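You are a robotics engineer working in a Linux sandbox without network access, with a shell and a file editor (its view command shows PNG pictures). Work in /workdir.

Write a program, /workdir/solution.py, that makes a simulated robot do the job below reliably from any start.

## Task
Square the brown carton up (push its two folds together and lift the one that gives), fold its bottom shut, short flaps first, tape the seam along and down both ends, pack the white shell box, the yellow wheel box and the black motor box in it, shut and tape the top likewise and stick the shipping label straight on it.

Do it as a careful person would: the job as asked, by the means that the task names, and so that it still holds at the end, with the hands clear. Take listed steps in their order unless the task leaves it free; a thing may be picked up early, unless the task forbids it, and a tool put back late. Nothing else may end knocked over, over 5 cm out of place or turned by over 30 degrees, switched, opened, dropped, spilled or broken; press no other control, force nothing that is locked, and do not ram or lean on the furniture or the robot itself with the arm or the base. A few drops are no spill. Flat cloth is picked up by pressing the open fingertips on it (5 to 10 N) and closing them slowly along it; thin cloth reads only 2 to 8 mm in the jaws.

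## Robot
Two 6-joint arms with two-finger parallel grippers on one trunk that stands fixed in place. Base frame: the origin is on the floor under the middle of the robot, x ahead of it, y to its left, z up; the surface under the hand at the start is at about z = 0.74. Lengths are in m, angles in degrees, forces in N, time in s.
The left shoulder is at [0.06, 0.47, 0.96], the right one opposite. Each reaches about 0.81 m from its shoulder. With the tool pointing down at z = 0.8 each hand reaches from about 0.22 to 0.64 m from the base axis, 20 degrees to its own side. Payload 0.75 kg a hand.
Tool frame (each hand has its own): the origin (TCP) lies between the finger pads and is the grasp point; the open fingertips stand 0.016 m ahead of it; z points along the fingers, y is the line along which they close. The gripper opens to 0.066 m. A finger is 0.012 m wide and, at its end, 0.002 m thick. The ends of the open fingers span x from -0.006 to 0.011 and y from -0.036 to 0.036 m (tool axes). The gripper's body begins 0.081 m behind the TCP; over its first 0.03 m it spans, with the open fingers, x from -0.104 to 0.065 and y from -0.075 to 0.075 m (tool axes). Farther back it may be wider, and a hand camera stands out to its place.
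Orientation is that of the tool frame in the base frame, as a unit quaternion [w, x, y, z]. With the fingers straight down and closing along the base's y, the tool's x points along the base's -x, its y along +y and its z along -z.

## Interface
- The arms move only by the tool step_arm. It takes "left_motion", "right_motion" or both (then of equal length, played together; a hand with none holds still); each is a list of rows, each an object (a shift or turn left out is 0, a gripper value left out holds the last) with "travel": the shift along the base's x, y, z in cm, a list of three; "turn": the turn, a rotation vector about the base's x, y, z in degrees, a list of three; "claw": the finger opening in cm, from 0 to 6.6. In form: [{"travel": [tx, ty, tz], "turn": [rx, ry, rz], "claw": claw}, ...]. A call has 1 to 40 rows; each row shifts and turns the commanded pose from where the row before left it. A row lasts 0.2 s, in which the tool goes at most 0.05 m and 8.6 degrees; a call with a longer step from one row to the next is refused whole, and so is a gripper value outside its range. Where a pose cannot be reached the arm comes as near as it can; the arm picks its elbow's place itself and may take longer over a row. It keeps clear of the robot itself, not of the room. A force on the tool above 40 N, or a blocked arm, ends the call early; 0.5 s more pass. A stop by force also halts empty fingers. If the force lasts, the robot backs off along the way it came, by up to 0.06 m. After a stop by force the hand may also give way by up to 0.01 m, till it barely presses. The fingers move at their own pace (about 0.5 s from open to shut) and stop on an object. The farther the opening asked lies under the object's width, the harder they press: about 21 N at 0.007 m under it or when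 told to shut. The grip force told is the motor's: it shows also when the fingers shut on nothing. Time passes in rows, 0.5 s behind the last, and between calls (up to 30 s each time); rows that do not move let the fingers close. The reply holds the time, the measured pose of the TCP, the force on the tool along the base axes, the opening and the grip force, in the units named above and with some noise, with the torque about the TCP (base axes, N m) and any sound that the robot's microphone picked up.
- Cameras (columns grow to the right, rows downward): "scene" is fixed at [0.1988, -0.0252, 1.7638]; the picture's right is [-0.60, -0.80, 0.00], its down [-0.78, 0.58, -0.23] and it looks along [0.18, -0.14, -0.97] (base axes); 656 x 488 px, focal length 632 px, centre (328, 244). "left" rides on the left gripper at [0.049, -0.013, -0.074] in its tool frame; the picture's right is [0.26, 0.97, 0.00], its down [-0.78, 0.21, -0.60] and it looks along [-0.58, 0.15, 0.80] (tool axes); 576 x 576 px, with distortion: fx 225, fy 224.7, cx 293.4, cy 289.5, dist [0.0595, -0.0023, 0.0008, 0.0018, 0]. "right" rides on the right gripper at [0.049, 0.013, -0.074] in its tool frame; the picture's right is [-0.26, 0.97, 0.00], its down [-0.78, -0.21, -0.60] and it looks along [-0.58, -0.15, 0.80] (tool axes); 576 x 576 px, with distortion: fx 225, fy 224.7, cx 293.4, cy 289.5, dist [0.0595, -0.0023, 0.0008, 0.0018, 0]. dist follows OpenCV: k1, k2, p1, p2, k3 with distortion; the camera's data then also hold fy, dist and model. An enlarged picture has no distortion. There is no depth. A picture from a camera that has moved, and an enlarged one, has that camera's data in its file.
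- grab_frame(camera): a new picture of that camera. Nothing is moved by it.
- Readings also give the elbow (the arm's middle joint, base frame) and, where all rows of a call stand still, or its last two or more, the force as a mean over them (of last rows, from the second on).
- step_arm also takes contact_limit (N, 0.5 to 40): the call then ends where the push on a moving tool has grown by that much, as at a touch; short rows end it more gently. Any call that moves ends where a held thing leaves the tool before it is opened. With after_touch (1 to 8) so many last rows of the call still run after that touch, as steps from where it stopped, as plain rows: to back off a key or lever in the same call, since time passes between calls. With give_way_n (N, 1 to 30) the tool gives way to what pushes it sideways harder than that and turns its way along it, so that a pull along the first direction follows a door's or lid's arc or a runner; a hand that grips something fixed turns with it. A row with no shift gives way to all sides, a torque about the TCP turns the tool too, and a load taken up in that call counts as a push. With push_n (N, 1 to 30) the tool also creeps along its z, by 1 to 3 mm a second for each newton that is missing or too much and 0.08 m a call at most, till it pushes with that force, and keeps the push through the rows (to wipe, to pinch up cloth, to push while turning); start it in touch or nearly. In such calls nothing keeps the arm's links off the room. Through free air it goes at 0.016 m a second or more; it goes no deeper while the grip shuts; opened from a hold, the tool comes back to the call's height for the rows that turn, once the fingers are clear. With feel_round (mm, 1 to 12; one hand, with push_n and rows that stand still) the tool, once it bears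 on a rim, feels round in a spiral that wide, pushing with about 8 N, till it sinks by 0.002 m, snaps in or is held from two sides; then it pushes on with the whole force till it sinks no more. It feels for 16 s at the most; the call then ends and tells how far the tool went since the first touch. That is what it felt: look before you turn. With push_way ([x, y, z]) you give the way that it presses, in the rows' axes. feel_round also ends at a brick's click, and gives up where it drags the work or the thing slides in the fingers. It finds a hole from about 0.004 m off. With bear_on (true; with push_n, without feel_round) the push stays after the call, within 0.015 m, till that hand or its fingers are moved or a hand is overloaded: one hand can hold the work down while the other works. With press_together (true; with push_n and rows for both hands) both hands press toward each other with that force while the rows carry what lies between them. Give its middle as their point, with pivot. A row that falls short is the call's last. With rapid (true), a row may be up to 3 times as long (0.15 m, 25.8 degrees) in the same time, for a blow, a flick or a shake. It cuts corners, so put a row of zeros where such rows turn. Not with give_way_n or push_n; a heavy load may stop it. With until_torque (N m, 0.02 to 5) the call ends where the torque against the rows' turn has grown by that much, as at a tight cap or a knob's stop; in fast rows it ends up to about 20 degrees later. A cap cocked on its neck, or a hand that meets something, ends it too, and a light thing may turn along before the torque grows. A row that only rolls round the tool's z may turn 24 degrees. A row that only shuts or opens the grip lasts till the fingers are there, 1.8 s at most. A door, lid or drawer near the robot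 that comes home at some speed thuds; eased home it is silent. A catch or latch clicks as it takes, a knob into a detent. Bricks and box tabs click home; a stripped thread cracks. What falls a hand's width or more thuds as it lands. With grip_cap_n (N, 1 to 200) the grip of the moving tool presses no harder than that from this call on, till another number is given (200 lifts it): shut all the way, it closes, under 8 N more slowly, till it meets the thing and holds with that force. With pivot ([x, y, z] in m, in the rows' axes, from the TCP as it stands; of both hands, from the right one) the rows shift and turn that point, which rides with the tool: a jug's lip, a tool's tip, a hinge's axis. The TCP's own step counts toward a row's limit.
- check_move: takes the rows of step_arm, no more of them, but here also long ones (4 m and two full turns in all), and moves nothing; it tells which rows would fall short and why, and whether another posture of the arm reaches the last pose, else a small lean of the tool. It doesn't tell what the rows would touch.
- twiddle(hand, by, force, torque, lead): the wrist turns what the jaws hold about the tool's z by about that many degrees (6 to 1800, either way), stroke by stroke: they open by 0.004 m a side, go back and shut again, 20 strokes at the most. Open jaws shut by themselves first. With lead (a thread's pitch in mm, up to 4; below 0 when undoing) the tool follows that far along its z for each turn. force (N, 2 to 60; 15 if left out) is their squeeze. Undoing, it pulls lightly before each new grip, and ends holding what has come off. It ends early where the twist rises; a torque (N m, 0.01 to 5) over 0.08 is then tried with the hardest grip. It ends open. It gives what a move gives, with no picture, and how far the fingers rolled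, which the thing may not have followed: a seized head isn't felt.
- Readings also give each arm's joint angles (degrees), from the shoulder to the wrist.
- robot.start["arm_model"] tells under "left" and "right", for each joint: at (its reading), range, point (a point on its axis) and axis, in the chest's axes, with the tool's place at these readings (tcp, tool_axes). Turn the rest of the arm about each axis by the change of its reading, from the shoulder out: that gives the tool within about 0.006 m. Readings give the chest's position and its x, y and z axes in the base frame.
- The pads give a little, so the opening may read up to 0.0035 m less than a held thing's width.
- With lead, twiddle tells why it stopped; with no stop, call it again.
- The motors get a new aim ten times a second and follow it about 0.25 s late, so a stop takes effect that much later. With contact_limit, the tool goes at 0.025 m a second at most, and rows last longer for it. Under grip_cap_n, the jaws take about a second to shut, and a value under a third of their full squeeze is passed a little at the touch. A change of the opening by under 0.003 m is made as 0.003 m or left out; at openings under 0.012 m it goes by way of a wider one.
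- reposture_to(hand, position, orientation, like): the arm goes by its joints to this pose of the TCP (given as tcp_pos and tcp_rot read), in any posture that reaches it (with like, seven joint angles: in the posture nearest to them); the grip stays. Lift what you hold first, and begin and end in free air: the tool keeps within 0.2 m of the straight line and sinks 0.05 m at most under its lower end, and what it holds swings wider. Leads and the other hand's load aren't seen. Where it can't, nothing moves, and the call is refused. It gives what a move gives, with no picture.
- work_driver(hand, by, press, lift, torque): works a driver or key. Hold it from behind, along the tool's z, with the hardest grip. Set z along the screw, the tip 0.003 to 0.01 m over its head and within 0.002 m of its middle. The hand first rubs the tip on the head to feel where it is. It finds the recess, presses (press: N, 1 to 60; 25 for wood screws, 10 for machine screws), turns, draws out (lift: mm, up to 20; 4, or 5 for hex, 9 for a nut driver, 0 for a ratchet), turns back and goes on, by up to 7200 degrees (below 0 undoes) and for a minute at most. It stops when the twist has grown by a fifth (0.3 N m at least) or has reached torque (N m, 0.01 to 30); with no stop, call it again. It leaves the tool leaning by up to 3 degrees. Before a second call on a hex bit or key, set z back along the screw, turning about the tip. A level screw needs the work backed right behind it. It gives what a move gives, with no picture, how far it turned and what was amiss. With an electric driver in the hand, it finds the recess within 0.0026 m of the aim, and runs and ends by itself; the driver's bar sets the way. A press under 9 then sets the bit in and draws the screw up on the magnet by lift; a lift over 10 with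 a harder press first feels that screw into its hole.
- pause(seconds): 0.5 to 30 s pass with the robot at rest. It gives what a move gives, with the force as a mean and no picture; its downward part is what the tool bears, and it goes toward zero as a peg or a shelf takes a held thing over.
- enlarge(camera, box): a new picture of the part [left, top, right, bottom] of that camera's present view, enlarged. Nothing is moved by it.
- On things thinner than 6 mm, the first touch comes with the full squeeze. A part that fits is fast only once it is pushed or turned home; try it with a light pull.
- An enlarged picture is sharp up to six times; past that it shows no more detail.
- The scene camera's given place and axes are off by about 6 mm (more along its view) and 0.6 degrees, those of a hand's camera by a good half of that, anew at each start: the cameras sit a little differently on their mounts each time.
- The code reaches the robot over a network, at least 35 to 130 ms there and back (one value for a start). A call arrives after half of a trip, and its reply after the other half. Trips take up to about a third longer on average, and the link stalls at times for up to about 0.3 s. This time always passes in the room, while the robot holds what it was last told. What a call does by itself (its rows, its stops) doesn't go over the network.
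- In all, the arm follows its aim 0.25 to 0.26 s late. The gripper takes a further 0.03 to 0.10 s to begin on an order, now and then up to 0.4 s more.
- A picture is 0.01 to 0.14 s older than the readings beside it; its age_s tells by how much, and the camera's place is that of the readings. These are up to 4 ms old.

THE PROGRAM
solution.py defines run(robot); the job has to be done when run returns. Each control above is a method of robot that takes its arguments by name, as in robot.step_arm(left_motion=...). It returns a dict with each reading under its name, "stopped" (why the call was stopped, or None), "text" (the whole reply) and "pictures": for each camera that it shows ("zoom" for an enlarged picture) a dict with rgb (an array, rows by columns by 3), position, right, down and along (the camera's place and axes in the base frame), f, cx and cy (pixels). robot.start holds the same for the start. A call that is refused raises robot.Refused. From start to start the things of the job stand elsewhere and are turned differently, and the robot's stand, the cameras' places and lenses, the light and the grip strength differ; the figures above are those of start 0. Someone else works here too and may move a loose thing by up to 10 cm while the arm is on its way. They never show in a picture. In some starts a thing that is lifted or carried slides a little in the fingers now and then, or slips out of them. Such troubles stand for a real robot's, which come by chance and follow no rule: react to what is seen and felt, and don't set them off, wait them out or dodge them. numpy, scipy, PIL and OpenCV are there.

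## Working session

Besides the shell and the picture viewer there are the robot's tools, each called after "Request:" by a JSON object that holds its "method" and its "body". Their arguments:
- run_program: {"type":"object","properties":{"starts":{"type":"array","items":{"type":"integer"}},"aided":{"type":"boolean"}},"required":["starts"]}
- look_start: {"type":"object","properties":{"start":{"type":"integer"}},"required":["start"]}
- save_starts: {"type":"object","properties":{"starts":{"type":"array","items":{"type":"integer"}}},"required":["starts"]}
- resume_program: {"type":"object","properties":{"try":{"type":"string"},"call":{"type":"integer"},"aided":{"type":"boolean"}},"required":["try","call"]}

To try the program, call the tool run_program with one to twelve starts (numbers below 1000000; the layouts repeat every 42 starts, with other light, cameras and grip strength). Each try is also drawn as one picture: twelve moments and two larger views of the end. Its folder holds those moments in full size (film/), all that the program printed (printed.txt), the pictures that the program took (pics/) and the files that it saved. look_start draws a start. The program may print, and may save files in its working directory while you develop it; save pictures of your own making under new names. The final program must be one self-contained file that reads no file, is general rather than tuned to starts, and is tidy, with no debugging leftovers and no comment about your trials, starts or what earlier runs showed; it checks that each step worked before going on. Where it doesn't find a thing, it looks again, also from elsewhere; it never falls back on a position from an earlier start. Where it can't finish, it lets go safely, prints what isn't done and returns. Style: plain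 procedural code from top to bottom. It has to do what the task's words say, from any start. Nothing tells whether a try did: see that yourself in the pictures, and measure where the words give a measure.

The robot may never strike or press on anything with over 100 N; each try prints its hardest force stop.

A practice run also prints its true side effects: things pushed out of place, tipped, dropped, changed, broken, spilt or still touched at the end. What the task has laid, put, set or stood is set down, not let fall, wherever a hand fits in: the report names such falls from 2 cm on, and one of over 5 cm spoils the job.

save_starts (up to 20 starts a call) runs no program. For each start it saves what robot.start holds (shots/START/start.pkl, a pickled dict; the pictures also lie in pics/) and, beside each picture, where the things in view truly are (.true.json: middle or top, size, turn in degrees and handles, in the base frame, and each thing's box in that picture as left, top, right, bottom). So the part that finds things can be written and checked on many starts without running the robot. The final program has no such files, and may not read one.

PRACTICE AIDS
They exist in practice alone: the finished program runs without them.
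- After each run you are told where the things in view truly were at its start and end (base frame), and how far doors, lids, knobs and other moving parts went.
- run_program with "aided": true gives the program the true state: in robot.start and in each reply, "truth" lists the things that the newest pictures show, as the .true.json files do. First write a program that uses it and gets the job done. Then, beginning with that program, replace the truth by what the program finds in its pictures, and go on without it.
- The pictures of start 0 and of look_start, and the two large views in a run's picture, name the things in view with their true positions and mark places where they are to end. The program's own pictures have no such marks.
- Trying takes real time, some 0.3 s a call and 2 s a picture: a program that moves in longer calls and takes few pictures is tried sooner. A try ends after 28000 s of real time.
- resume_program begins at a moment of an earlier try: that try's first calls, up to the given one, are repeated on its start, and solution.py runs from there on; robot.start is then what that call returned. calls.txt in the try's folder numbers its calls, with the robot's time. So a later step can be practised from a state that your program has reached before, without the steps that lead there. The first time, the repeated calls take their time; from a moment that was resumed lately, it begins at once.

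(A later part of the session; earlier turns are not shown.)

Request:
{"method": "run_program", "body": {"starts": [0,10,16,20,22,23,25,27,28,29,30], "aided": true}}

```text
start 0: the program ran to its end; ended at 1119 s after 676 calls; force stops 0; side effects: none; picture: runs/132_start0/film.png
truly, at the start (base frame, m): brown carton middle [0.361, -0.189, 0.742], turned -67.0 degrees; white shell box middle [0.282, 0.018, 0.774], turned -160.0 degrees; brown carton inside top [0.32, -0.206, 0.818], turned -67.0 degrees; yellow wheel box middle [0.316, 0.117, 0.755], turned 4.0 degrees; black motor box middle [0.331, 0.189, 0.758], turned -32.0 degrees; shipping label middle [0.459, 0.133, 0.815], turned -82.0 degrees; label feeder middle [0.496, 0.138, 0.777], turned -82.0 degrees; brown carton left top flap middle [0.426, -0.123, 0.748], turned to 0.0 degrees (shut 90.0, open 0.0); brown carton back wall middle [0.42, -0.327, 0.751], turned to 178.0 degrees (shut 90.0, open 0.0); brown carton left wall middle [0.348, -0.156, 0.748], turned to 2.0 degrees (shut 90.0, open 0.0); brown carton back top flap middle [0.502, -0.292, 0.751], turned to 0.0 degrees (shut 90.0, open 0.0); brown carton back bottom flap middle [0.338, -0.361, 0.751], turned to 0.0 degrees (shut 90.0, open 0.0); brown carton front top flap middle [0.443, -0.154, 0.742], turned to 0.0 degrees (shut 90.0, open 0.0); brown carton left bottom flap middle [0.269, -0.19, 0.748], turned to 0.0 degrees (shut 90.0, open 0.0); red tape gun middle [0.389, -0.549, 0.769], turned 7.0 degrees; brown carton front bottom flap middle [0.28, -0.223, 0.742], turned to 0.0 degrees (shut 90.0, open 0.0)
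truly, at the end (base frame, m): brown carton middle [0.288, -0.22, 0.792], turned 134.0 degrees; white shell box middle [0.311, -0.196, 0.781], turned -46.0 degrees; brown carton inside top [0.343, -0.167, 0.748], turned 134.0 degrees; yellow wheel box middle [0.344, -0.102, 0.762], turned 127.0 degrees; black motor box middle [0.399, -0.187, 0.765], turned -138.0 degrees; shipping label middle [0.37, -0.138, 0.845], turned -137.0 degrees; brown carton front top flap middle [0.315, -0.194, 0.843], turned to 90.1 degrees (shut 90.0, open 0.0); brown carton left top flap middle [0.392, -0.219, 0.839], turned to 90.0 degrees (shut 90.0, open 0.0); red tote middle [0.375, 0.42, 0.754], turned -90.0 degrees; red tape gun middle [0.392, -0.555, 0.769], turned 6.0 degrees; brown carton left wall middle [0.42, -0.246, 0.792], turned to 88.3 degrees (shut 90.0, open 0.0); brown carton back top flap middle [0.368, -0.137, 0.843], turned to 90.3 degrees (shut 90.0, open 0.0); brown carton right top flap middle [0.291, -0.112, 0.839], turned to 90.0 degrees (shut 90.0, open 0.0); brown carton left bottom flap middle [0.392, -0.219, 0.745], turned to 89.7 degrees (shut 90.0, open 0.0); brown carton front bottom flap middle [0.315, -0.194, 0.742], turned to 90.0 degrees (shut 90.0, open 0.0)
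truly, parts that move: brown carton left top flap turns from 90 (shut) to 0 (open) degrees: 0 at the start, 0 to 106.7 on the way, 90 at the end; brown carton back wall turns from 90 (shut) to 0 (open) degrees: 178 at the start, 45 to 178 on the way, 91.7 at the end; brown carton left wall turns from 90 (shut) to 0 (open) degrees: 2 at the start, 2 to 135 on the way, 88.3 at the end; brown carton back top flap turns from 90 (shut) to 0 (open) degrees: 0 at the start, -96.3 to 90.3 on the way, 90.3 at the end; brown carton back bottom flap turns from 90 (shut) to 0 (open) degrees: 0 at the start, -8.7 to 90.4 on the way, 90 at the end; brown carton front top flap turns from 90 (shut) to 0 (open) degrees: 0 at the start, -102.2 to 90.4 on the way, 90.1 at the end; brown carton left bottom flap turns from 90 (shut) to 0 (open) degrees: 0 at the start, 0 to 109.7 on the way, 89.7 at the end; brown carton front bottom flap turns from 90 (shut) to 0 (open) degrees: 0 at the start, -0.6 to 90.3 on the way, 90 at the end
## END call 676 rss 355

start 10: the program ran to its end; ended at 1212 s after 738 calls; force stops 0; side effects: none; picture: runs/132_start10/film.png
truly, at the start (base frame, m): brown carton middle [0.404, -0.25, 0.742], turned -75.0 degrees; white shell box middle [0.401, -0.018, 0.774], turned 140.0 degrees; brown carton inside top [0.361, -0.261, 0.818], turned -75.0 degrees; yellow wheel box middle [0.41, 0.12, 0.755], turned -44.0 degrees; black motor box middle [0.542, -0.059, 0.758], turned 160.0 degrees; shipping label middle [0.57, 0.064, 0.815], turned -94.0 degrees; brown carton left bottom flap middle [0.313, -0.238, 0.748], turned to 0.0 degrees (shut 90.0, open 0.0); brown carton left wall middle [0.395, -0.216, 0.748], turned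 to 2.0 degrees (shut 90.0, open 0.0); brown carton front bottom flap middle [0.318, -0.273, 0.742], turned to 0.0 degrees (shut 90.0, open 0.0); brown carton back bottom flap middle [0.356, -0.418, 0.751], turned to 0.0 degrees (shut 90.0, open 0.0); brown carton back wall middle [0.442, -0.395, 0.751], turned to 178.0 degrees (shut 90.0, open 0.0); brown carton left top flap middle [0.477, -0.195, 0.748], turned to 0.0 degrees (shut 90.0, open 0.0); brown carton front top flap middle [0.49, -0.228, 0.742], turned to 0.0 degrees (shut 90.0, open 0.0); brown carton right bottom flap middle [0.368, -0.451, 0.744], turned to -0.0 degrees (shut 90.0, open 0.0); brown carton right wall middle [0.451, -0.429, 0.744], turned to 2.0 degrees (shut 90.0, open 0.0); brown carton back top flap middle [0.528, -0.373, 0.751], turned to 0.0 degrees (shut 90.0, open 0.0)
truly, at the end (base frame, m): brown carton middle [0.327, -0.222, 0.792], turned 138.0 degrees; white shell box middle [0.347, -0.2, 0.781], turned -41.0 degrees; brown carton inside top [0.379, -0.166, 0.748], turned 138.0 degrees; yellow wheel box middle [0.374, -0.102, 0.762], turned 128.0 degrees; black motor box middle [0.431, -0.185, 0.765], turned -137.0 degrees; shipping label middle [0.406, -0.134, 0.845], turned -133.0 degrees; brown carton front top flap middle [0.353, -0.194, 0.843], turned to 90.1 degrees (shut 90.0, open 0.0); brown carton left top flap middle [0.43, -0.214, 0.839], turned to 89.9 degrees (shut 90.0, open 0.0); red tote middle [0.475, 0.37, 0.754], turned -90.0 degrees; brown carton left wall middle [0.459, -0.239, 0.792], turned to 87.5 degrees (shut 90.0, open 0.0); purple step gauge middle [0.36, 0.609, 0.756], turned -87.0 degrees; brown carton back top flap middle [0.401, -0.133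, 0.843], turned to 90.2 degrees (shut 90.0, open 0.0); brown carton right top flap middle [0.324, -0.113, 0.839], turned to 89.9 degrees (shut 90.0, open 0.0); brown carton front bottom flap middle [0.353, -0.194, 0.742], turned to 90.0 degrees (shut 90.0, open 0.0); brown carton left bottom flap middle [0.43, -0.214, 0.745], turned to 89.7 degrees (shut 90.0, open 0.0); red tape gun middle [0.492, -0.601, 0.769], turned 8.0 degrees
truly, parts that move: brown carton left bottom flap turns from 90 (shut) to 0 (open) degrees: 0 at the start, 0 to 106.8 on the way, 89.7 at the end; brown carton left wall turns from 90 (shut) to 0 (open) degrees: 2 at the start, 2 to 135 on the way, 87.5 at the end; brown carton front bottom flap turns from 90 (shut) to 0 (open) degrees: 0 at the start, 0 to 90.3 on the way, 90 at the end; brown carton back bottom flap turns from 90 (shut) to 0 (open) degrees: 0 at the start, -9.2 to 90.5 on the way, 90 at the end; brown carton back wall turns from 90 (shut) to 0 (open) degrees: 178 at the start, 45 to 178 on the way, 92.5 at the end; brown carton left top flap turns from 90 (shut) to 0 (open) degrees: 0 at the start, 0 to 107.4 on the way, 89.9 at the end; brown carton front top flap turns from 90 (shut) to 0 (open) degrees: 0 at the start, -103.8 to 90.4 on the way, 90.1 at the end; brown carton right bottom flap turns from 90 (shut) to 0 (open) degrees: -0 at the start, -0 to 109.9 on the way, 89.7 at the end
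## END call 738 rss 356

start 16: the program ran to its end; ended at 1100 s after 638 calls; force stops 0; side effects: none; picture: runs/132_start16/film.png
truly, at the start (base frame, m): brown carton middle [0.345, -0.249, 0.742], turned -65.0 degrees; white shell box middle [0.482, -0.036, 0.774], turned -12.0 degrees; brown carton inside top [0.304, -0.268, 0.818], turned -65.0 degrees; yellow wheel box middle [0.308, 0.053, 0.755], turned -8.0 degrees; black motor box middle [0.375, 0.129, 0.758], turned 121.0 degrees; shipping label middle [0.469, 0.096, 0.815], turned -89.0 degrees; brown carton back wall middle [0.407, -0.386, 0.751], turned to 178.0 degrees (shut 90.0, open 0.0); label feeder middle [0.507, 0.096, 0.777], turned -89.0 degrees; brown carton back bottom flap middle [0.326, -0.423, 0.751], turned to 0.0 degrees (shut 90.0, open 0.0); brown carton left top flap middle [0.407, -0.182, 0.748], turned to 0.0 degrees (shut 90.0, open 0.0); brown carton back top flap middle [0.488, -0.349, 0.751], turned to 0.0 degrees (shut 90.0, open 0.0); brown carton left wall middle [0.33, -0.218, 0.748], turned to 2.0 degrees (shut 90.0, open 0.0); brown carton front top flap middle [0.425, -0.212, 0.742], turned to 0.0 degrees (shut 90.0, open 0.0); red tape gun middle [0.439, -0.599, 0.769], turned 7.0 degrees; brown carton front bottom flap middle [0.264, -0.287, 0.742], turned to 0.0 degrees (shut 90.0, open 0.0); brown carton left bottom flap middle [0.253, -0.253, 0.748], turned to 0.0 degrees (shut 90.0, open 0.0)
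truly, at the end (base frame, m): brown carton middle [0.285, -0.22, 0.792], turned 137.0 degrees; white shell box middle [0.305, -0.191, 0.781], turned 136.0 degrees; brown carton inside top [0.337, -0.163, 0.748], turned 137.0 degrees; yellow wheel box middle [0.333, -0.099, 0.762], turned 136.0 degrees; black motor box middle [0.399, -0.181, 0.765], turned 45.0 degrees; shipping label middle [0.363, -0.131, 0.845], turned -133.0 degrees; brown carton front top flap middle [0.311, -0.192, 0.843], turned to 90.1 degrees (shut 90.0, open 0.0); brown carton left top flap middle [0.387, -0.213, 0.839], turned to 90.0 degrees (shut 90.0, open 0.0); red tote middle [0.425, 0.37, 0.754], turned -90.0 degrees; brown carton left wall middle [0.417, -0.238, 0.792], turned to 87.5 degrees (shut 90.0, open 0.0); brown carton back top flap middle [0.359, -0.131, 0.843], turned to 90.3 degrees (shut 90.0, open 0.0); clear wheel tube middle [0.443, 0.562, 0.766], turned -92.0 degrees; brown carton right top flap middle [0.282, -0.11, 0.839], turned to 90.0 degrees (shut 90.0, open 0.0); red tape gun middle [0.438, -0.6, 0.769], turned 6.0 degrees; brown carton left bottom flap middle [0.388, -0.213, 0.745], turned to 89.7 degrees (shut 90.0, open 0.0); brown carton front bottom flap middle [0.311, -0.192, 0.742], turned to 90.0 degrees (shut 90.0, open 0.0)
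truly, parts that move: brown carton back wall turns from 90 (shut) to 0 (open) degrees: 178 at the start, 45 to 178 on the way, 92.5 at the end; brown carton back bottom flap turns from 90 (shut) to 0 (open) degrees: 0 at the start, -8.3 to 90.4 on the way, 90 at the end; brown carton left top flap turns from 90 (shut) to 0 (open) degrees: 0 at the start, 0 to 107 on the way, 90 at the end; brown carton back top flap turns from 90 (shut) to 0 (open) degrees: 0 at the start, -98.5 to 90.3 on the way, 90.3 at the end; brown carton left wall turns from 90 (shut) to 0 (open) degrees: 2 at the start, 2 to 135 on the way, 87.5 at the end; brown carton front top flap turns from 90 (shut) to 0 (open) degrees: 0 at the start, -103.1 to 90.4 on the way, 90.1 at the end; brown carton front bottom flap turns from 90 (shut) to 0 (open) degrees: 0 at the start, 0 to 90.3 on the way, 90 at the end; brown carton left bottom flap turns from 90 (shut) to 0 (open) degrees: 0 at the start, 0 to 108.2 on the way, 89.7 at the end
## END call 638 rss 351

start 20: the program ran to its end; ended at 1263 s after 736 calls; force stops 0; side effects: none; picture: runs/132_start20/film.png
truly, at the start (base frame, m): brown carton middle [0.468, -0.072, 0.742], turned -90.0 degrees; white shell box middle [0.364, 0.331, 0.774], turned 2.0 degrees; brown carton inside top [0.424, -0.072, 0.818], turned -90.0 degrees; yellow wheel box middle [0.452, 0.115, 0.755], turned 3.0 degrees; black motor box middle [0.568, 0.14, 0.758], turned 54.0 degrees; shipping label middle [0.523, 0.258, 0.815], turned -85.0 degrees; brown carton front bottom flap middle [0.38, -0.072, 0.742], turned to 0.0 degrees (shut 90.0, open 0.0); brown carton left bottom flap middle [0.383, -0.037, 0.748], turned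 to 0.0 degrees (shut 90.0, open 0.0); brown carton back bottom flap middle [0.38, -0.222, 0.751], turned to 0.0 degrees (shut 90.0, open 0.0); brown carton left wall middle [0.468, -0.037, 0.748], turned to 2.0 degrees (shut 90.0, open 0.0); brown carton back wall middle [0.469, -0.222, 0.751], turned to 178.0 degrees (shut 90.0, open 0.0); brown carton left top flap middle [0.553, -0.037, 0.748], turned to 0.0 degrees (shut 90.0, open 0.0); brown carton front top flap middle [0.557, -0.072, 0.742], turned to 0.0 degrees (shut 90.0, open 0.0); brown carton back top flap middle [0.558, -0.222, 0.751], turned to 0.0 degrees (shut 90.0, open 0.0); red tape gun middle [0.439, -0.449, 0.769], turned 7.0 degrees
truly, at the end (base frame, m): brown carton middle [0.295, -0.215, 0.792], turned 136.0 degrees; white shell box middle [0.319, -0.191, 0.781], turned 136.0 degrees; brown carton inside top [0.348, -0.16, 0.748], turned 136.0 degrees; yellow wheel box middle [0.342, -0.098, 0.762], turned 137.0 degrees; black motor box middle [0.407, -0.179, 0.765], turned -135.0 degrees; shipping label middle [0.379, -0.13, 0.845], turned -135.0 degrees; brown carton front top flap middle [0.321, -0.187, 0.843], turned to 90.1 degrees (shut 90.0, open 0.0); brown carton left top flap middle [0.401, -0.211, 0.839], turned to 89.9 degrees (shut 90.0, open 0.0); red tape gun middle [0.439, -0.446, 0.769], turned 12.0 degrees; red tote middle [0.425, 0.52, 0.754], turned -90.0 degrees; brown carton left wall middle [0.428, -0.237, 0.792], turned to 89.5 degrees (shut 90.0, open 0.0); brown carton back top flap middle [0.374, -0.131, 0.843], turned to 90.2 degrees (shut 90.0, open 0.0); brown carton right top flap middle [0.295, -0.108, 0.839], turned to 89.9 degrees (shut 90.0, open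 0.0); gold trophy middle [0.305, -0.685, 0.777], turned -84.0 degrees; brown carton left bottom flap middle [0.401, -0.211, 0.745], turned to 89.7 degrees (shut 90.0, open 0.0); brown carton front bottom flap middle [0.321, -0.187, 0.742], turned to 90.0 degrees (shut 90.0, open 0.0)
truly, parts that move: brown carton front bottom flap turns from 90 (shut) to 0 (open) degrees: 0 at the start, 0 to 90.3 on the way, 90 at the end; brown carton left bottom flap turns from 90 (shut) to 0 (open) degrees: 0 at the start, 0 to 109.8 on the way, 89.7 at the end; brown carton back bottom flap turns from 90 (shut) to 0 (open) degrees: 0 at the start, -9 to 90.4 on the way, 90 at the end; brown carton left wall turns from 90 (shut) to 0 (open) degrees: 2 at the start, 2 to 135 on the way, 89.5 at the end; brown carton back wall turns from 90 (shut) to 0 (open) degrees: 178 at the start, 45 to 178 on the way, 90.5 at the end; brown carton left top flap turns from 90 (shut) to 0 (open) degrees: 0 at the start, 0 to 105.7 on the way, 89.9 at the end; brown carton front top flap turns from 90 (shut) to 0 (open) degrees: 0 at the start, -99.6 to 90.4 on the way, 90.1 at the end; brown carton back top flap turns from 90 (shut) to 0 (open) degrees: 0 at the start, -97.5 to 90.3 on the way, 90.2 at the end
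## END call 736 rss 357

start 22: the program ran to its end; ended at 494 s after 263 calls; force stops 0; side effects: sold shell is still touched; sold wheels is still touched; sold motor is still touched; picture: runs/132_start22/film.png
truly, at the start (base frame, m): white shell box middle [0.392, 0.026, 0.774], turned 9.0 degrees; brown carton inside top [0.382, -0.135, 0.818], turned -91.0 degrees; yellow wheel box middle [0.453, 0.133, 0.755], turned 81.0 degrees; black motor box middle [0.365, 0.234, 0.758], turned -4.0 degrees; shipping label middle [0.558, 0.145, 0.815], turned -90.0 degrees; brown carton left bottom flap middle [0.342, -0.099, 0.748], turned to 0.0 degrees (shut 90.0, open 0.0); brown carton front bottom flap middle [0.338, -0.134, 0.742], turned to 0.0 degrees (shut 90.0, open 0.0); brown carton left wall middle [0.427, -0.1, 0.748], turned to 2.0 degrees (shut 90.0, open 0.0); brown carton back bottom flap middle [0.336, -0.284, 0.751], turned to 0.0 degrees (shut 90.0, open 0.0); brown carton back wall middle [0.425, -0.285, 0.751], turned to 178.0 degrees (shut 90.0, open 0.0); brown carton left top flap middle [0.512, -0.101, 0.748], turned to 0.0 degrees (shut 90.0, open 0.0); brown carton front top flap middle [0.515, -0.137, 0.742], turned to 0.0 degrees (shut 90.0, open 0.0); label feeder middle [0.596, 0.145, 0.777], turned -90.0 degrees; brown carton back top flap middle [0.514, -0.287, 0.751], turned to 0.0 degrees (shut 90.0, open 0.0); red tote middle [0.475, 0.42, 0.754], turned -90.0 degrees
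truly, at the end (base frame, m): brown carton middle [0.248, 0.094, 0.866], turned -120.0 degrees; white shell box middle [-0.081, -0.006, 0.867], turned -90.0 degrees; brown carton inside top [0.315, 0.056, 0.911], turned -120.0 degrees; yellow wheel box middle [0.005, 0.04, 0.848], turned -90.0 degrees; black motor box middle [0.006, -0.072, 0.851], turned -90.0 degrees; shipping label middle [0.558, 0.145, 0.815], turned -90.0 degrees; brown carton left bottom flap middle [0.349, 0.118, 0.914], turned to 88.7 degrees (shut 90.0, open 0.0); brown carton left wall middle [0.369, 0.15, 0.866], turned to 87.7 degrees (shut 90.0, open 0.0); red tote middle [0.475, 0.42, 0.754], turned -90.0 degrees; brown carton front bottom flap middle [0.275, 0.079, 0.94], turned to 52.7 degrees (shut 90.0, open 0.0); red tape gun middle [0.489, -0.549, 0.769], turned 7.0 degrees; brown carton left top flap middle [0.369, 0.15, 0.782], turned to -0.0 degrees (shut 90.0, open 0.0); brown carton back bottom flap middle [0.369, 0.018, 0.954], turned to 16.9 degrees (shut 90.0, open 0.0); brown carton right wall middle [0.258, -0.044, 0.866], turned to 87.7 degrees (shut 90.0, open 0.0)
truly, parts that move: brown carton left bottom flap turns from 90 (shut) to 0 (open) degrees: 0 at the start, 0 to 109.1 on the way, 88.7 at the end; brown carton front bottom flap turns from 90 (shut) to 0 (open) degrees: 0 at the start, 0 to 90.3 on the way, 52.7 at the end; brown carton left wall turns from 90 (shut) to 0 (open) degrees: 2 at the start, 2 to 135 on the way, 87.7 at the end; brown carton back bottom flap turns from 90 (shut) to 0 (open) degrees: 0 at the start, -9.2 to 56 on the way, 16.9 at the end; brown carton back wall turns from 90 (shut) to 0 (open) degrees: 178 at the start, 45 to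 178 on the way, 92.3 at the end; brown carton left top flap turns from 90 (shut) to 0 (open) degrees: 0 at the start, 0 to 0 on the way, -0 at the end; brown carton front top flap turns from 90 (shut) to 0 (open) degrees: 0 at the start, -2.4 to 4 on the way, 1.2 at the end; brown carton back top flap turns from 90 (shut) to 0 (open) degrees: 0 at the start, -2.8 to 4.9 on the way, -0.4 at the end
## END call 263 rss 355

start 23: the program ran to its end; ended at 1157 s after 675 calls; force stops 0; side effects: none; picture: runs/132_start23/film.png
truly, at the start (base frame, m): brown carton middle [0.452, -0.155, 0.742], turned -78.0 degrees; white shell box middle [0.531, 0.02, 0.774], turned -177.0 degrees; brown carton inside top [0.408, -0.164, 0.818], turned -78.0 degrees; yellow wheel box middle [0.373, 0.077, 0.755], turned -34.0 degrees; black motor box middle [0.352, 0.262, 0.758], turned -5.0 degrees; shipping label middle [0.507, 0.206, 0.815], turned -101.0 degrees; brown carton left bottom flap middle [0.361, -0.138, 0.748], turned to 0.0 degrees (shut 90.0, open 0.0); brown carton front bottom flap middle [0.365, -0.174, 0.742], turned to 0.0 degrees (shut 90.0, open 0.0); brown carton left wall middle [0.444, -0.12, 0.748], turned to 2.0 degrees (shut 90.0, open 0.0); label feeder middle [0.544, 0.198, 0.777], turned -101.0 degrees; brown carton back bottom flap middle [0.397, -0.32, 0.751], turned to 0.0 degrees (shut 90.0, open 0.0); brown carton left top flap middle [0.527, -0.102, 0.748], turned to 0.0 degrees (shut 90.0, open 0.0); brown carton back wall middle [0.484, -0.301, 0.751], turned to 178.0 degrees (shut 90.0, open 0.0); brown carton front top flap middle [0.539, -0.136, 0.742], turned to 0.0 degrees (shut 90.0, open 0.0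); brown carton back top flap middle [0.57, -0.282, 0.751], turned to 0.0 degrees (shut 90.0, open 0.0); red tote middle [0.425, 0.47, 0.754], turned -90.0 degrees
truly, at the end (base frame, m): brown carton middle [0.299, -0.219, 0.792], turned 137.0 degrees; white shell box middle [0.319, -0.191, 0.781], turned -42.0 degrees; brown carton inside top [0.352, -0.163, 0.748], turned 137.0 degrees; yellow wheel box middle [0.348, -0.102, 0.762], turned 136.0 degrees; black motor box middle [0.412, -0.183, 0.765], turned -135.0 degrees; shipping label middle [0.38, -0.131, 0.845], turned -134.0 degrees; brown carton front top flap middle [0.325, -0.191, 0.843], turned to 90.1 degrees (shut 90.0, open 0.0); brown carton left top flap middle [0.403, -0.213, 0.839], turned to 89.9 degrees (shut 90.0, open 0.0); red tote middle [0.425, 0.47, 0.754], turned -90.0 degrees; red tape gun middle [0.442, -0.497, 0.769], turned 7.0 degrees; brown carton left wall middle [0.431, -0.238, 0.792], turned to 88.1 degrees (shut 90.0, open 0.0); brown carton back top flap middle [0.375, -0.132, 0.843], turned to 90.3 degrees (shut 90.0, open 0.0); brown carton right top flap middle [0.297, -0.11, 0.839], turned to 90.0 degrees (shut 90.0, open 0.0); brown carton left bottom flap middle [0.403, -0.213, 0.745], turned to 89.7 degrees (shut 90.0, open 0.0); brown carton front bottom flap middle [0.325, -0.191, 0.742], turned to 90.0 degrees (shut 90.0, open 0.0)
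truly, parts that move: brown carton left bottom flap turns from 90 (shut) to 0 (open) degrees: 0 at the start, 0 to 108.3 on the way, 89.7 at the end; brown carton front bottom flap turns from 90 (shut) to 0 (open) degrees: 0 at the start, 0 to 90.3 on the way, 90 at the end; brown carton left wall turns from 90 (shut) to 0 (open) degrees: 2 at the start, 2 to 135 on the way, 88.1 at the end; brown carton back bottom flap turns from 90 (shut) to 0 (open) degrees: 0 at the start, -9.5 to 90.4 on the way, 90 at the end; brown carton left top flap turns from 90 (shut) to 0 (open) degrees: 0 at the start, 0 to 107.3 on the way, 89.9 at the end; brown carton back wall turns from 90 (shut) to 0 (open) degrees: 178 at the start, 45 to 178 on the way, 91.9 at the end; brown carton front top flap turns from 90 (shut) to 0 (open) degrees: 0 at the start, -101.9 to 90.4 on the way, 90.1 at the end; brown carton back top flap turns from 90 (shut) to 0 (open) degrees: 0 at the start, -98.7 to 90.3 on the way, 90.3 at the end
## END call 675 rss 357

start 25: the program ran to its end; ended at 1129 s after 683 calls; force stops 0; side effects: none; picture: runs/132_start25/film.png
truly, at the start (base frame, m): brown carton middle [0.405, -0.084, 0.742], turned -85.0 degrees; white shell box middle [0.29, 0.088, 0.774], turned -4.0 degrees; brown carton inside top [0.361, -0.087, 0.818], turned -85.0 degrees; yellow wheel box middle [0.27, 0.211, 0.755], turned -74.0 degrees; black motor box middle [0.332, 0.339, 0.758], turned 81.0 degrees; shipping label middle [0.401, 0.233, 0.815], turned -95.0 degrees; brown carton left bottom flap middle [0.318, -0.056, 0.748], turned to 0.0 degrees (shut 90.0, open 0.0); brown carton left wall middle [0.402, -0.049, 0.748], turned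 to 2.0 degrees (shut 90.0, open 0.0); brown carton front bottom flap middle [0.317, -0.091, 0.742], turned to 0.0 degrees (shut 90.0, open 0.0); label feeder middle [0.439, 0.23, 0.777], turned -95.0 degrees; brown carton left top flap middle [0.487, -0.041, 0.748], turned to 0.0 degrees (shut 90.0, open 0.0); brown carton front top flap middle [0.494, -0.076, 0.742], turned to 0.0 degrees (shut 90.0, open 0.0); brown carton back bottom flap middle [0.33, -0.241, 0.751], turned to 0.0 degrees (shut 90.0, open 0.0); brown carton back wall middle [0.418, -0.233, 0.751], turned to 178.0 degrees (shut 90.0, open 0.0); brown carton back top flap middle [0.507, -0.225, 0.751], turned to 0.0 degrees (shut 90.0, open 0.0); carton leaflet middle [0.714, -0.031, 0.873], turned -98.0 degrees
truly, at the end (base frame, m): brown carton middle [0.324, -0.217, 0.792], turned 139.0 degrees; white shell box middle [0.34, -0.192, 0.781], turned -40.0 degrees; brown carton inside top [0.375, -0.159, 0.748], turned 139.0 degrees; yellow wheel box middle [0.359, -0.096, 0.762], turned 139.0 degrees; black motor box middle [0.427, -0.178, 0.765], turned -132.0 degrees; shipping label middle [0.403, -0.126, 0.845], turned -131.0 degrees; brown carton front top flap middle [0.349, -0.189, 0.843], turned to 90.1 degrees (shut 90.0, open 0.0); red tape gun middle [0.387, -0.446, 0.769], turned 11.0 degrees; brown carton left top flap middle [0.428, -0.207, 0.839], turned to 89.9 degrees (shut 90.0, open 0.0); red tote middle [0.375, 0.52, 0.754], turned -90.0 degrees; brown carton left wall middle [0.458, -0.231, 0.792], turned to 88.1 degrees (shut 90.0, open 0.0); label feeder middle [0.439, 0.23, 0.777], turned -95.0 degrees; brown carton back top flap middle [0.396, -0.127, 0.843], turned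 to 90.2 degrees (shut 90.0, open 0.0); brown carton right top flap middle [0.318, -0.109, 0.839], turned to 89.9 degrees (shut 90.0, open 0.0); silver trophy middle [0.345, -0.685, 0.777], turned -99.0 degrees; gold trophy middle [0.255, -0.685, 0.777], turned -84.0 degrees
truly, parts that move: brown carton left bottom flap turns from 90 (shut) to 0 (open) degrees: 0 at the start, 0 to 106.6 on the way, 89.7 at the end; brown carton left wall turns from 90 (shut) to 0 (open) degrees: 2 at the start, 2 to 135 on the way, 88.1 at the end; brown carton front bottom flap turns from 90 (shut) to 0 (open) degrees: 0 at the start, 0 to 90.3 on the way, 90 at the end; brown carton left top flap turns from 90 (shut) to 0 (open) degrees: 0 at the start, 0 to 106.6 on the way, 89.9 at the end; brown carton front top flap turns from 90 (shut) to 0 (open) degrees: 0 at the start, -99 to 90.4 on the way, 90.1 at the end; brown carton back bottom flap turns from 90 (shut) to 0 (open) degrees: 0 at the start, -10.5 to 90.4 on the way, 90 at the end; brown carton back wall turns from 90 (shut) to 0 (open) degrees: 178 at the start, 45 to 178 on the way, 91.9 at the end; brown carton back top flap turns from 90 (shut) to 0 (open) degrees: 0 at the start, -97 to 90.3 on the way, 90.2 at the end
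## END call 683 rss 360

start 27: the program ran to its end; ended at 1681 s after 1060 calls; force stops 0; side effects: none; picture: runs/132_start27/film.png
truly, at the start (base frame, m): brown carton middle [0.456, -0.06, 0.742], turned -86.0 degrees; white shell box middle [0.486, 0.142, 0.774], turned -29.0 degrees; brown carton inside top [0.411, -0.063, 0.818], turned -86.0 degrees; yellow wheel box middle [0.299, 0.133, 0.755], turned 106.0 degrees; black motor box middle [0.396, 0.258, 0.758], turned -70.0 degrees; shipping label middle [0.486, 0.307, 0.815], turned -88.0 degrees; label feeder middle [0.524, 0.308, 0.777], turned -88.0 degrees; brown carton front bottom flap middle [0.367, -0.066, 0.742], turned to 0.0 degrees (shut 90.0, open 0.0); brown carton left bottom flap middle [0.369, -0.031, 0.748], turned to 0.0 degrees (shut 90.0, open 0.0); brown carton back bottom flap middle [0.378, -0.215, 0.751], turned to 0.0 degrees (shut 90.0, open 0.0); brown carton left wall middle [0.453, -0.025, 0.748], turned to 2.0 degrees (shut 90.0, open 0.0); brown carton back wall middle [0.466, -0.209, 0.751], turned to 178.0 degrees (shut 90.0, open 0.0); brown carton left top flap middle [0.538, -0.019, 0.748], turned to 0.0 degrees (shut 90.0, open 0.0); brown carton front top flap middle [0.545, -0.054, 0.742], turned to 0.0 degrees (shut 90.0, open 0.0); brown carton back top flap middle [0.555, -0.203, 0.751], turned to 0.0 degrees (shut 90.0, open 0.0); red tote middle [0.425, 0.57, 0.754], turned -90.0 degrees
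truly, at the end (base frame, m): brown carton middle [0.335, -0.255, 0.792], turned 153.0 degrees; white shell box middle [0.348, -0.225, 0.782], turned 155.0 degrees; brown carton inside top [0.37, -0.185, 0.749], turned 153.0 degrees; yellow wheel box middle [0.343, -0.133, 0.764], turned -30.0 degrees; black motor box middle [0.429, -0.189, 0.767], turned -119.0 degrees; shipping label middle [0.486, 0.307, 0.815], turned -88.0 degrees; brown carton front top flap middle [0.351, -0.222, 0.844], turned to 90.2 degrees (shut 90.0, open 0.0); brown carton left top flap middle [0.435, -0.22, 0.841], turned to 90.0 degrees (shut 90.0, open 0.0); red tape gun middle [0.437, -0.395, 0.769], turned 19.0 degrees; brown carton right top flap middle [0.303, -0.155, 0.841], turned to 90.0 degrees (shut 90.0, open 0.0); brown carton back top flap middle [0.387, -0.153, 0.845], turned to 90.3 degrees (shut 90.0, open 0.0); gold trophy middle [0.305, -0.635, 0.777], turned -84.0 degrees; red tote middle [0.425, 0.57, 0.754], turned -90.0 degrees; brown carton left wall middle [0.47, -0.236, 0.794], turned to 90.4 degrees (shut 90.0, open 0.0); silver trophy middle [0.395, -0.635, 0.777], turned -99.0 degrees; brown carton front bottom flap middle [0.352, -0.22, 0.742], turned to 88.8 degrees (shut 90.0, open 0.0)
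truly, parts that move: brown carton front bottom flap turns from 90 (shut) to 0 (open) degrees: 0 at the start, 0 to 89.4 on the way, 88.8 at the end; brown carton left bottom flap turns from 90 (shut) to 0 (open) degrees: 0 at the start, 0 to 107.5 on the way, 89.6 at the end; brown carton back bottom flap turns from 90 (shut) to 0 (open) degrees: 0 at the start, -7.9 to 90.4 on the way, 88.8 at the end; brown carton left wall turns from 90 (shut) to 0 (open) degrees: 2 at the start, 2 to 135 on the way, 90.4 at the end; brown carton back wall turns from 90 (shut) to 0 (open) degrees: 178 at the start, 45 to 178 on the way, 89.6 at the end; brown carton left top flap turns from 90 (shut) to 0 (open) degrees: 0 at the start, 0 to 107.5 on the way, 90 at the end; brown carton front top flap turns from 90 (shut) to 0 (open) degrees: 0 at the start, -102.5 to 90.4 on the way, 90.2 at the end; brown carton back top flap turns from 90 (shut) to 0 (open) degrees: 0 at the start, -92.4 to 90.3 on the way, 90.3 at the end
## END call 1060 rss 357

start 28: the program ran to its end; ended at 1166 s after 699 calls; force stops 0; side effects: none; picture: runs/132_start28/film.png
truly, at the start (base frame, m): brown carton middle [0.369, -0.048, 0.742], turned -104.0 degrees; white shell box middle [0.295, 0.129, 0.774], turned 0.0 degrees; brown carton inside top [0.326, -0.037, 0.818], turned -104.0 degrees; yellow wheel box middle [0.288, 0.208, 0.755], turned -178.0 degrees; black motor box middle [0.516, 0.085, 0.758], turned -5.0 degrees; shipping label middle [0.483, 0.262, 0.815], turned -95.0 degrees; brown carton left wall middle [0.377, -0.014, 0.748], turned to 2.0 degrees (shut 90.0, open 0.0); brown carton back wall middle [0.332, -0.193, 0.751], turned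 to 178.0 degrees (shut 90.0, open 0.0); brown carton front bottom flap middle [0.283, -0.026, 0.742], turned to 0.0 degrees (shut 90.0, open 0.0); brown carton left bottom flap middle [0.295, 0.007, 0.748], turned to 0.0 degrees (shut 90.0, open 0.0); brown carton back bottom flap middle [0.245, -0.171, 0.751], turned to 0.0 degrees (shut 90.0, open 0.0); brown carton front top flap middle [0.455, -0.07, 0.742], turned to 0.0 degrees (shut 90.0, open 0.0); brown carton left top flap middle [0.46, -0.035, 0.748], turned to 0.0 degrees (shut 90.0, open 0.0); brown carton back top flap middle [0.418, -0.215, 0.751], turned to 0.0 degrees (shut 90.0, open 0.0); label feeder middle [0.521, 0.259, 0.777], turned -95.0 degrees; carton leaflet middle [0.709, -0.016, 0.873], turned -91.0 degrees
truly, at the end (base frame, m): brown carton middle [0.312, -0.214, 0.792], turned 136.0 degrees; white shell box middle [0.332, -0.189, 0.781], turned -43.0 degrees; brown carton inside top [0.365, -0.159, 0.748], turned 136.0 degrees; yellow wheel box middle [0.358, -0.096, 0.762], turned -44.0 degrees; black motor box middle [0.419, -0.181, 0.765], turned -135.0 degrees; shipping label middle [0.483, 0.262, 0.815], turned -95.0 degrees; brown carton front top flap middle [0.291, -0.236, 0.867], turned to -50.9 degrees (shut 90.0, open 0.0); brown carton left top flap middle [0.443, -0.234, 0.877], turned to -0.0 degrees (shut 90.0, open 0.0); red tape gun middle [0.386, -0.448, 0.769], turned 11.0 degrees; red tote middle [0.375, 0.52, 0.754], turned -90.0 degrees; brown carton left wall middle [0.443, -0.234, 0.793], turned to 87.4 degrees (shut 90.0, open 0.0); brown carton right top flap middle [0.282, -0.08, 0.877], turned to 1.3 degrees (shut 90.0, open 0.0); gold trophy middle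 [0.255, -0.685, 0.777], turned -84.0 degrees; silver trophy middle [0.345, -0.685, 0.777], turned -99.0 degrees; label feeder middle [0.521, 0.259, 0.777], turned -95.0 degrees; brown carton left bottom flap middle [0.415, -0.209, 0.746], turned to 89.8 degrees (shut 90.0, open 0.0)
truly, parts that move: brown carton left wall turns from 90 (shut) to 0 (open) degrees: 2 at the start, 2 to 135 on the way, 87.4 at the end; brown carton back wall turns from 90 (shut) to 0 (open) degrees: 178 at the start, 45 to 178 on the way, 92.6 at the end; brown carton front bottom flap turns from 90 (shut) to 0 (open) degrees: 0 at the start, 0 to 90.3 on the way, 90.1 at the end; brown carton left bottom flap turns from 90 (shut) to 0 (open) degrees: 0 at the start, 0 to 105.9 on the way, 89.8 at the end; brown carton back bottom flap turns from 90 (shut) to 0 (open) degrees: 0 at the start, -9.5 to 90.4 on the way, 89.9 at the end; brown carton front top flap turns from 90 (shut) to 0 (open) degrees: 0 at the start, -101.8 to 4.7 on the way, -50.9 at the end; brown carton left top flap turns from 90 (shut) to 0 (open) degrees: 0 at the start, 0 to 0 on the way, -0 at the end; brown carton back top flap turns from 90 (shut) to 0 (open) degrees: 0 at the start, -97.3 to 2.2 on the way, -48.9 at the end
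## END call 699 rss 360

start 29: the program ran to its end; ended at 588 s after 315 calls; force stops 0; side effects: sold shell is still touched; sold wheels is still touched; sold motor is still touched; picture: runs/132_start29/film.png
truly, at the start (base frame, m): brown carton middle [0.477, -0.157, 0.742], turned -87.0 degrees; white shell box middle [0.557, 0.024, 0.774], turned 0.0 degrees; brown carton inside top [0.433, -0.159, 0.818], turned -87.0 degrees; yellow wheel box middle [0.453, 0.149, 0.755], turned 3.0 degrees; black motor box middle [0.334, 0.099, 0.758], turned -61.0 degrees; shipping label middle [0.576, 0.149, 0.815], turned -87.0 degrees; brown carton front bottom flap middle [0.389, -0.161, 0.742], turned to 0.0 degrees (shut 90.0, open 0.0); brown carton back bottom flap middle [0.395, -0.311, 0.751], turned to 0.0 degrees (shut 90.0, open 0.0); brown carton left bottom flap middle [0.391, -0.126, 0.748], turned to 0.0 degrees (shut 90.0, open 0.0); brown carton back wall middle [0.484, -0.307, 0.751], turned to 178.0 degrees (shut 90.0, open 0.0); brown carton left wall middle [0.476, -0.122, 0.748], turned to 2.0 degrees (shut 90.0, open 0.0); brown carton front top flap middle [0.566, -0.153, 0.742], turned to 0.0 degrees (shut 90.0, open 0.0); brown carton back top flap middle [0.573, -0.303, 0.751], turned to 0.0 degrees (shut 90.0, open 0.0); brown carton left top flap middle [0.561, -0.118, 0.748], turned to 0.0 degrees (shut 90.0, open 0.0); label feeder middle [0.614, 0.151, 0.777], turned -87.0 degrees; red tape gun middle [0.489, -0.549, 0.769], turned 7.0 degrees
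truly, at the end (base frame, m): brown carton middle [0.339, 0.126, 0.866], turned -155.0 degrees; white shell box middle [-0.083, 0.001, 0.867], turned -90.0 degrees; brown carton inside top [0.371, 0.056, 0.911], turned -155.0 degrees; yellow wheel box middle [0.005, 0.044, 0.848], turned -90.0 degrees; black motor box middle [0.006, -0.061, 0.851], turned -90.0 degrees; shipping label middle [0.576, 0.149, 0.815], turned -87.0 degrees; brown carton front bottom flap middle [0.351, 0.1, 0.942], turned to 49.0 degrees (shut 90.0, open 0.0); red tote middle [0.475, 0.42, 0.754], turned -90.0 degrees; brown carton left bottom flap middle [0.438, 0.087, 0.915], turned to 87.2 degrees (shut 90.0, open 0.0); red tape gun middle [0.496, -0.548, 0.769], turned 7.0 degrees; brown carton left wall middle [0.473, 0.102, 0.866], turned to 90.1 degrees (shut 90.0, open 0.0); brown carton right bottom flap middle [0.304, 0.026, 0.915], turned to 87.0 degrees (shut 90.0, open 0.0); brown carton front top flap middle [0.341, 0.121, 0.778], turned to 7.4 degrees (shut 90.0, open 0.0); brown carton back bottom flap middle [0.39, 0.014, 0.941], turned to 51.9 degrees (shut 90.0, open 0.0)
truly, parts that move: brown carton front bottom flap turns from 90 (shut) to 0 (open) degrees: 0 at the start, 0 to 87.7 on the way, 49 at the end; brown carton back bottom flap turns from 90 (shut) to 0 (open) degrees: 0 at the start, -8.5 to 90.4 on the way, 51.9 at the end; brown carton left bottom flap turns from 90 (shut) to 0 (open) degrees: 0 at the start, 0 to 111.2 on the way, 87.2 at the end; brown carton back wall turns from 90 (shut) to 0 (open) degrees: 178 at the start, 45 to 178 on the way, 89.9 at the end; brown carton left wall turns from 90 (shut) to 0 (open) degrees: 2 at the start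, 2 to 135 on the way, 90.1 at the end; brown carton front top flap turns from 90 (shut) to 0 (open) degrees: 0 at the start, -0.8 to 18.3 on the way, 7.4 at the end; brown carton back top flap turns from 90 (shut) to 0 (open) degrees: 0 at the start, -13.1 to 5.2 on the way, -1 at the end; brown carton left top flap turns from 90 (shut) to 0 (open) degrees: 0 at the start, 0 to 0 on the way, -0 at the end
## END call 314 rss 354

start 30: the program ran to its end; ended at 859 s after 433 calls; force stops 0; side effects: sold shell is still touched; sold wheels is still touched; sold motor is still touched; picture: runs/132_start30/film.png
truly, at the start (base frame, m): brown carton middle [0.391, -0.15, 0.742], turned -74.0 degrees; white shell box middle [0.48, 0.091, 0.774], turned 167.0 degrees; brown carton inside top [0.349, -0.162, 0.818], turned -74.0 degrees; yellow wheel box middle [0.418, 0.206, 0.755], turned 130.0 degrees; black motor box middle [0.288, 0.212, 0.758], turned -42.0 degrees; shipping label middle [0.519, 0.217, 0.815], turned -95.0 degrees; brown carton left bottom flap middle [0.3, -0.139, 0.748], turned to 0.0 degrees (shut 90.0, open 0.0); brown carton front bottom flap middle [0.306, -0.174, 0.742], turned to 0.0 degrees (shut 90.0, open 0.0); brown carton left wall middle [0.382, -0.116, 0.748], turned to 2.0 degrees (shut 90.0, open 0.0); label feeder middle [0.557, 0.214, 0.777], turned -95.0 degrees; brown carton left top flap middle [0.464, -0.093, 0.748], turned to 0.0 degrees (shut 90.0, open 0.0); brown carton back bottom flap middle [0.347, -0.318, 0.751], turned to 0.0 degrees (shut 90.0, open 0.0); brown carton front top flap middle [0.477, -0.126, 0.742], turned to 0.0 degrees (shut 90.0, open 0.0); brown carton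 back wall middle [0.432, -0.294, 0.751], turned to 178.0 degrees (shut 90.0, open 0.0); brown carton back top flap middle [0.518, -0.27, 0.751], turned to 0.0 degrees (shut 90.0, open 0.0); red tote middle [0.425, 0.47, 0.754], turned -90.0 degrees
truly, at the end (base frame, m): brown carton middle [0.384, 0.061, 0.866], turned -170.0 degrees; white shell box middle [-0.083, -0.001, 0.867], turned 90.0 degrees; brown carton inside top [0.397, -0.015, 0.911], turned -170.0 degrees; yellow wheel box middle [0.0, 0.043, 0.848], turned 90.0 degrees; black motor box middle [0.002, -0.065, 0.851], turned -90.0 degrees; shipping label middle [0.519, 0.217, 0.815], turned -95.0 degrees; red tote middle [0.425, 0.47, 0.754], turned -90.0 degrees; red tape gun middle [0.428, -0.488, 0.769], turned 17.0 degrees; brown carton back bottom flap middle [0.404, -0.061, 0.94], turned to 52.5 degrees (shut 90.0, open 0.0); brown carton back wall middle [0.41, -0.091, 0.866], turned to 90.4 degrees (shut 90.0, open 0.0); brown carton front bottom flap middle [0.389, 0.031, 0.941], turned to 52.1 degrees (shut 90.0, open 0.0); brown carton right bottom flap middle [0.324, -0.028, 0.915], turned to 87.4 degrees (shut 90.0, open 0.0); gold trophy middle [0.305, -0.735, 0.777], turned -84.0 degrees
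truly, parts that move: brown carton left bottom flap turns from 90 (shut) to 0 (open) degrees: 0 at the start, 0 to 108.2 on the way, 87.3 at the end; brown carton front bottom flap turns from 90 (shut) to 0 (open) degrees: 0 at the start, 0 to 90.3 on the way, 52.1 at the end; brown carton left wall turns from 90 (shut) to 0 (open) degrees: 2 at the start, 2 to 135 on the way, 89.6 at the end; brown carton left top flap turns from 90 (shut) to 0 (open) degrees: 0 at the start, 0 to 0 on the way, -0 at the end; brown carton back bottom flap turns from 90 (shut) to 0 (open) degrees: 0 at the start, -7.6 to 90.3 on the way, 52.5 at the end; brown carton front top flap turns from 90 (shut) to 0 (open) degrees: 0 at the start, -1.8 to 6.8 on the way, 1.5 at the end; brown carton back wall turns from 90 (shut) to 0 (open) degrees: 178 at the start, 45 to 178 on the way, 90.4 at the end; brown carton back top flap turns from 90 (shut) to 0 (open) degrees: 0 at the start, -4.6 to 4.7 on the way, 0.8 at the end
## END call 433 rss 357
```

```bash
cd /workdir; for s in 22 29 30; do echo "== $s"; awk '/MARK stand call/{f=1} f' runs/132_start$s/log.txt | sed "s/## MARK //" | cut -c1-150 | head -48; done
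```

```text
== 22
stand call 123 t=252.7
crease_short_flaps True call 130 t=264.2
   std [376 -154 865] -45.9 th88 [57 58 0 -7] q[39 31] err [-1 2 -1] -0.1 -0 [0 0 -1 -1]
catch_short_flaps True call 148 t=285.6
   NOT FOUND [376 -154 865] -45.9 th88 [57 58 0 -7] q[24 20 13 11] err [-2 10 -15] -4.6 -3 [-30 -52 -65 -34] TILT 8
   NOT FOUND [376 -154 865] -45.9 th88 [57 58 0 -7] q[19 14 10 9] err [-2 10 -15] -4.7 -3 [-30 -52 -65 -34] TILT 8
shut False call 158 t=316.7
   std [392 -119 865] -26.4 th90 [84 95 47 27] q[20 33 8 15] err [0 2 -1] -0.3 -0 [0 11 19 0]
   std [410 -36 868] 1.8 th88 [90 90 90 40] q[6 5 16 37] err [0 2 2] 0.0 0 [1 -14 20 26]
shut False call 187 t=351.1
   std [407 -40 865] 7.0 th88 [89 88 39 38] q[26 36 26 24] err [0 3 -1] -0.1 1 [1 0 -1 21]
   NOT FOUND [407 -40 865] 7.0 th88 [89 88 39 38] q[6 10 16 8] err [33 -71 -1] -25.1 -0 [0 -34 -40 21]
   NOT FOUND [407 -40 865] 7.0 th88 [89 88 39 38] q[4 11 13 7] err [33 -71 -1] -25.2 -0 [0 -40 -41 21]
shut False call 218 t=399.6
   std [372 22 865] 35.6 th88 [88 86 47 17] q[8 7 6 7 25 33] err [0 2 -1] 1.0 -0 [0 0 0 0]
   NOT FOUND [372 22 865] 35.6 th88 [88 86 47 17] q[7 5 17 10] err [70 -35 -2] 155.8 1 [-45 -4 29 -74] TILT 6
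   NOT FOUND [372 22 865] 35.6 th88 [88 86 47 17] q[7 6 15 8] err [71 -35 -2] 155.8 1 [-45 -4 29 -74] TILT 6
shut False call 253 t=462.1
   std [312 56 866] 60.4 th88 [90 90 90 92] q[9 5 7 8 26 14 14 12] err [-1 2 0] 180.3 0 [2 1 73 39]
Stopped, as the carton doesn't stay shut. Not done: shutting and taping the bottom, turning it over, packing the boxes, shutting and taping the top, s
## END call 263 rss 355
== 29
stand call 129 t=265.7
crease_short_flaps True call 135 t=276.7
   std [379 -155 866] -45.9 th89 [59 56 1 -8] q[36 27] err [-1 -2 0] -0.4 0 [0 1 1 -1]
catch_short_flaps True call 154 t=298.8
   NOT FOUND [379 -155 866] -45.9 th89 [59 56 1 -8] q[23 18 15 12] err [-7 6 -13] -6.3 -2 [-28 -54 -61 -35] TILT 7
   NOT FOUND [379 -155 866] -45.9 th89 [59 56 1 -8] q[18 14 11 7] err [-6 6 -14] -6.4 -2 [-28 -54 -61 -35] TILT 7
shut False call 166 t=330.1
   std [398 -123 866] -26.5 th90 [83 83 26 36] q[17 13 10 15 24 37] err [-1 -3 0] -0.5 -0 [-1 -1 -1 10]
   std [420 -59 868] -11.6 th90 [91 90 90 40] q[13 35] err [1 -2 2] -0.4 0 [6 5 56 28]
shut False call 196 t=369.5
   std [417 -66 866] -5.1 th90 [84 85 29 34] q[22 36 34 23] err [-1 -4 0] 1.0 0 [0 0 -1 14]
   NOT FOUND [417 -66 866] -5.1 th90 [84 85 29 34] q[4 4 14 9] err [17 -92 0] -31.6 3 [-5 -21 -43 16]
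   NOT FOUND [417 -66 866] -5.1 th90 [84 85 29 34] q[5 5 10 9] err [17 -92 0] -31.8 3 [-5 -23 -43 16]
shut False call 232 t=418.8
   std [398 16 868] 31.3 th88 [90 91 90 92] q[5 5 4 6 28 14 10 18] err [-1 -3 1] 0.9 0 [1 3 49 72]
   std [392 35 865] 25.7 th90 [90 90 90 89] q[41 29] err [2 -3 -1] -0.2 -1 [0 0 4 -2]
shut True call 265 t=477.4
   gun [396 -579 769] 7 q0.61 err [-2 -1 0] -0.2 moved [1 1 -1]
fetch_gun True call 278 t=509.7
   GUN NOT SEEN q0.09
Taping broken off: the gun has turned in the jaws.
  !! call 287 stopped in row 35 (left hand): the arm was blocked (hand on the other arm); the commanded pose is now the measured one
lay_tape False call 289 t=532.7
   gun [404 -579 769] 7 q0.60 err [-2 -2 0] 0.3 moved [8 1 0]
bring_gun_home call 302 t=565.1
   std [371 53 866] 24.3 th90 [87 85 49 53] q[22 39 16 17] err [0 -3 0] -0.2 0 [-1 -2 0 1]
Stopped, as the carton doesn't stay shut. Not done: shutting and taping the bottom, turning it over, packing the boxes, shutting and taping the top, s
## END call 314 rss 354
== 30
stand call 150 t=292.8
crease_short_flaps True call 157 t=304.6
   std [375 -148 869] -45.4 th90 [56 57 2 -9] q[40 31] err [3 4 2] 0.3 0 [0 0 1 -2]
catch_short_flaps True call 176 t=327.4
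   NOT FOUND [375 -148 869] -45.4 th90 [56 57 2 -9] q[25 20 24 20] err [-2 11 -10] -5.3 -2 [-31 -52 -61 -36] TILT 7
   NOT FOUND [375 -148 869] -45.4 th90 [56 57 2 -9] q[19 16 19 9] err [-1 11 -10] -5.5 -2 [-31 -52 -62 -36] TILT 7
shut False call 188 t=357.0
   std [394 -116 868] -24.7 th90 [82 83 26 26] q[11 11 7 9 29 44] err [3 3 2] 0.4 -0 [-2 -1 0 0]
   NOT FOUND [394 -116 868] -24.7 th90 [82 83 26 26] q[7 5 11 10] err [-11 -84 2] -28.5 2 [-7 -23 -44 8]
   NOT FOUND [394 -116 868] -24.7 th90 [82 83 26 26] q[7 7 17 7] err [-11 -84 2] -28.8 2 [-7 -25 -44 7]
shut False call 223 t=408.0
   NOT FOUND [394 -116 868] -24.7 th90 [82 83 26 26] q[4 7 5 6 18 14 16 20] err [-5 -76 2] -33.8 1 [-5 -2 -13 6]
   NOT FOUND [394 -116 868] -24.7 th90 [82 83 26 26] q[3 4 4 5 25 12 16 10] err [-5 -76 2] -33.8 1 [-5 -2 -13 6]
   std [403 -36 870] 9.3 th89 [90 89 86 86] q[4 3 5 5 27 12 11 13] err [3 3 4] 0.3 -0 [3 4 47 67]
   std [403 -27 868] 10.3 th89 [89 89 91 90] q[43 35] err [4 2 2] 0.7 -1 [-1 -1 1 0]
shut True call 264 t=508.7
   gun [355 -526 772] 7 q0.61 err [7 2 3] 0.5 moved [0 0 0]
fetch_gun True call 278 t=543.2
   GUN NOT SEEN q0.14
Taping broken off: the gun has turned in the jaws.
lay_tape False call 287 t=566.4
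   gun [363 -525 772] 7 q0.62 err [7 2 3] 0.4 moved [8 1 0]
bring_gun_home call 300 t=597.8
   std [398 -14 868] 10.8 th90 [87 85 52 37] q[28 39 22 21] err [2 3 2] 0.5 0 [-1 -2 0 -15]
   std [400 -13 868] 11.3 th88 [90 90 90 91] q[37 34] err [3 4 2] 0.6 -1 [0 0 0 1]
shut True call 333 t=642.7
   gun [363 -525 771] 7 q0.62 err [7 2 2] 0.3 moved [0 0 0]
  !! call 346 stopped in row 12 (right hand): the held thing left the tool; the commanded pose is now the measured one
   gun [319 -600 771] -12 q0.59 err [-55 116 2] -58.4 moved [-44 -76 0]
   gun [324 -632 771] 2 q0.57 err [-50 84 2] -44.0 moved [4 -32 0]
   gun [319 -599 771] -13 q0.58 err [-55 117 2] -59.1 moved [-35 -73 0]
SEARCH ('fallen gun', 'overturned gun')
   fallen gun [382 -713 773] 46 q0.51 err [8 3 4] 0.4 
   fallen gun [381 -715 775] 47 q0.50 err [7 1 6] 0.5 moved [-1 -1 2]
  !! call 381 stopped in row 4 (right hand): the force on the tool changed by as much as was asked; the commanded pose now lies on the row's line, as 
retrieve_gun call 387 t=752.0
   gun [319 -599 772] -13 q0.58 err [-55 117 3] -58.9 moved [-36 -74 0]
SEARCH ('fallen gun', 'overturned gun')
   fallen gun [382 -714 773] 47 q0.51 err [8 2 4] 0.6 
   fallen gun [380 -715 775] 47 q0.50 err [6 1 6] 0.6 moved [-2 -1 2]
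retrieve_gun call 419 t=828.6
   gun [351 -530 771] 18 q0.59 err [7 2 2] 0.7 moved [-4 -5 0]
bring_gun_home call 421 t=835.8
fetch_gun False call 421 t=835.8
   std [399 -12 868] 10.3 th90 [86 88 40 43] q[32 38 23 24] err [2 3 2] 0.4 0 [-1 1 -13 -9]
Stopped, as the carton doesn't stay shut. Not done: shutting and taping the bottom, turning it over, packing the boxes, shutting and taping the top, s
## END call 433 rss 357
```

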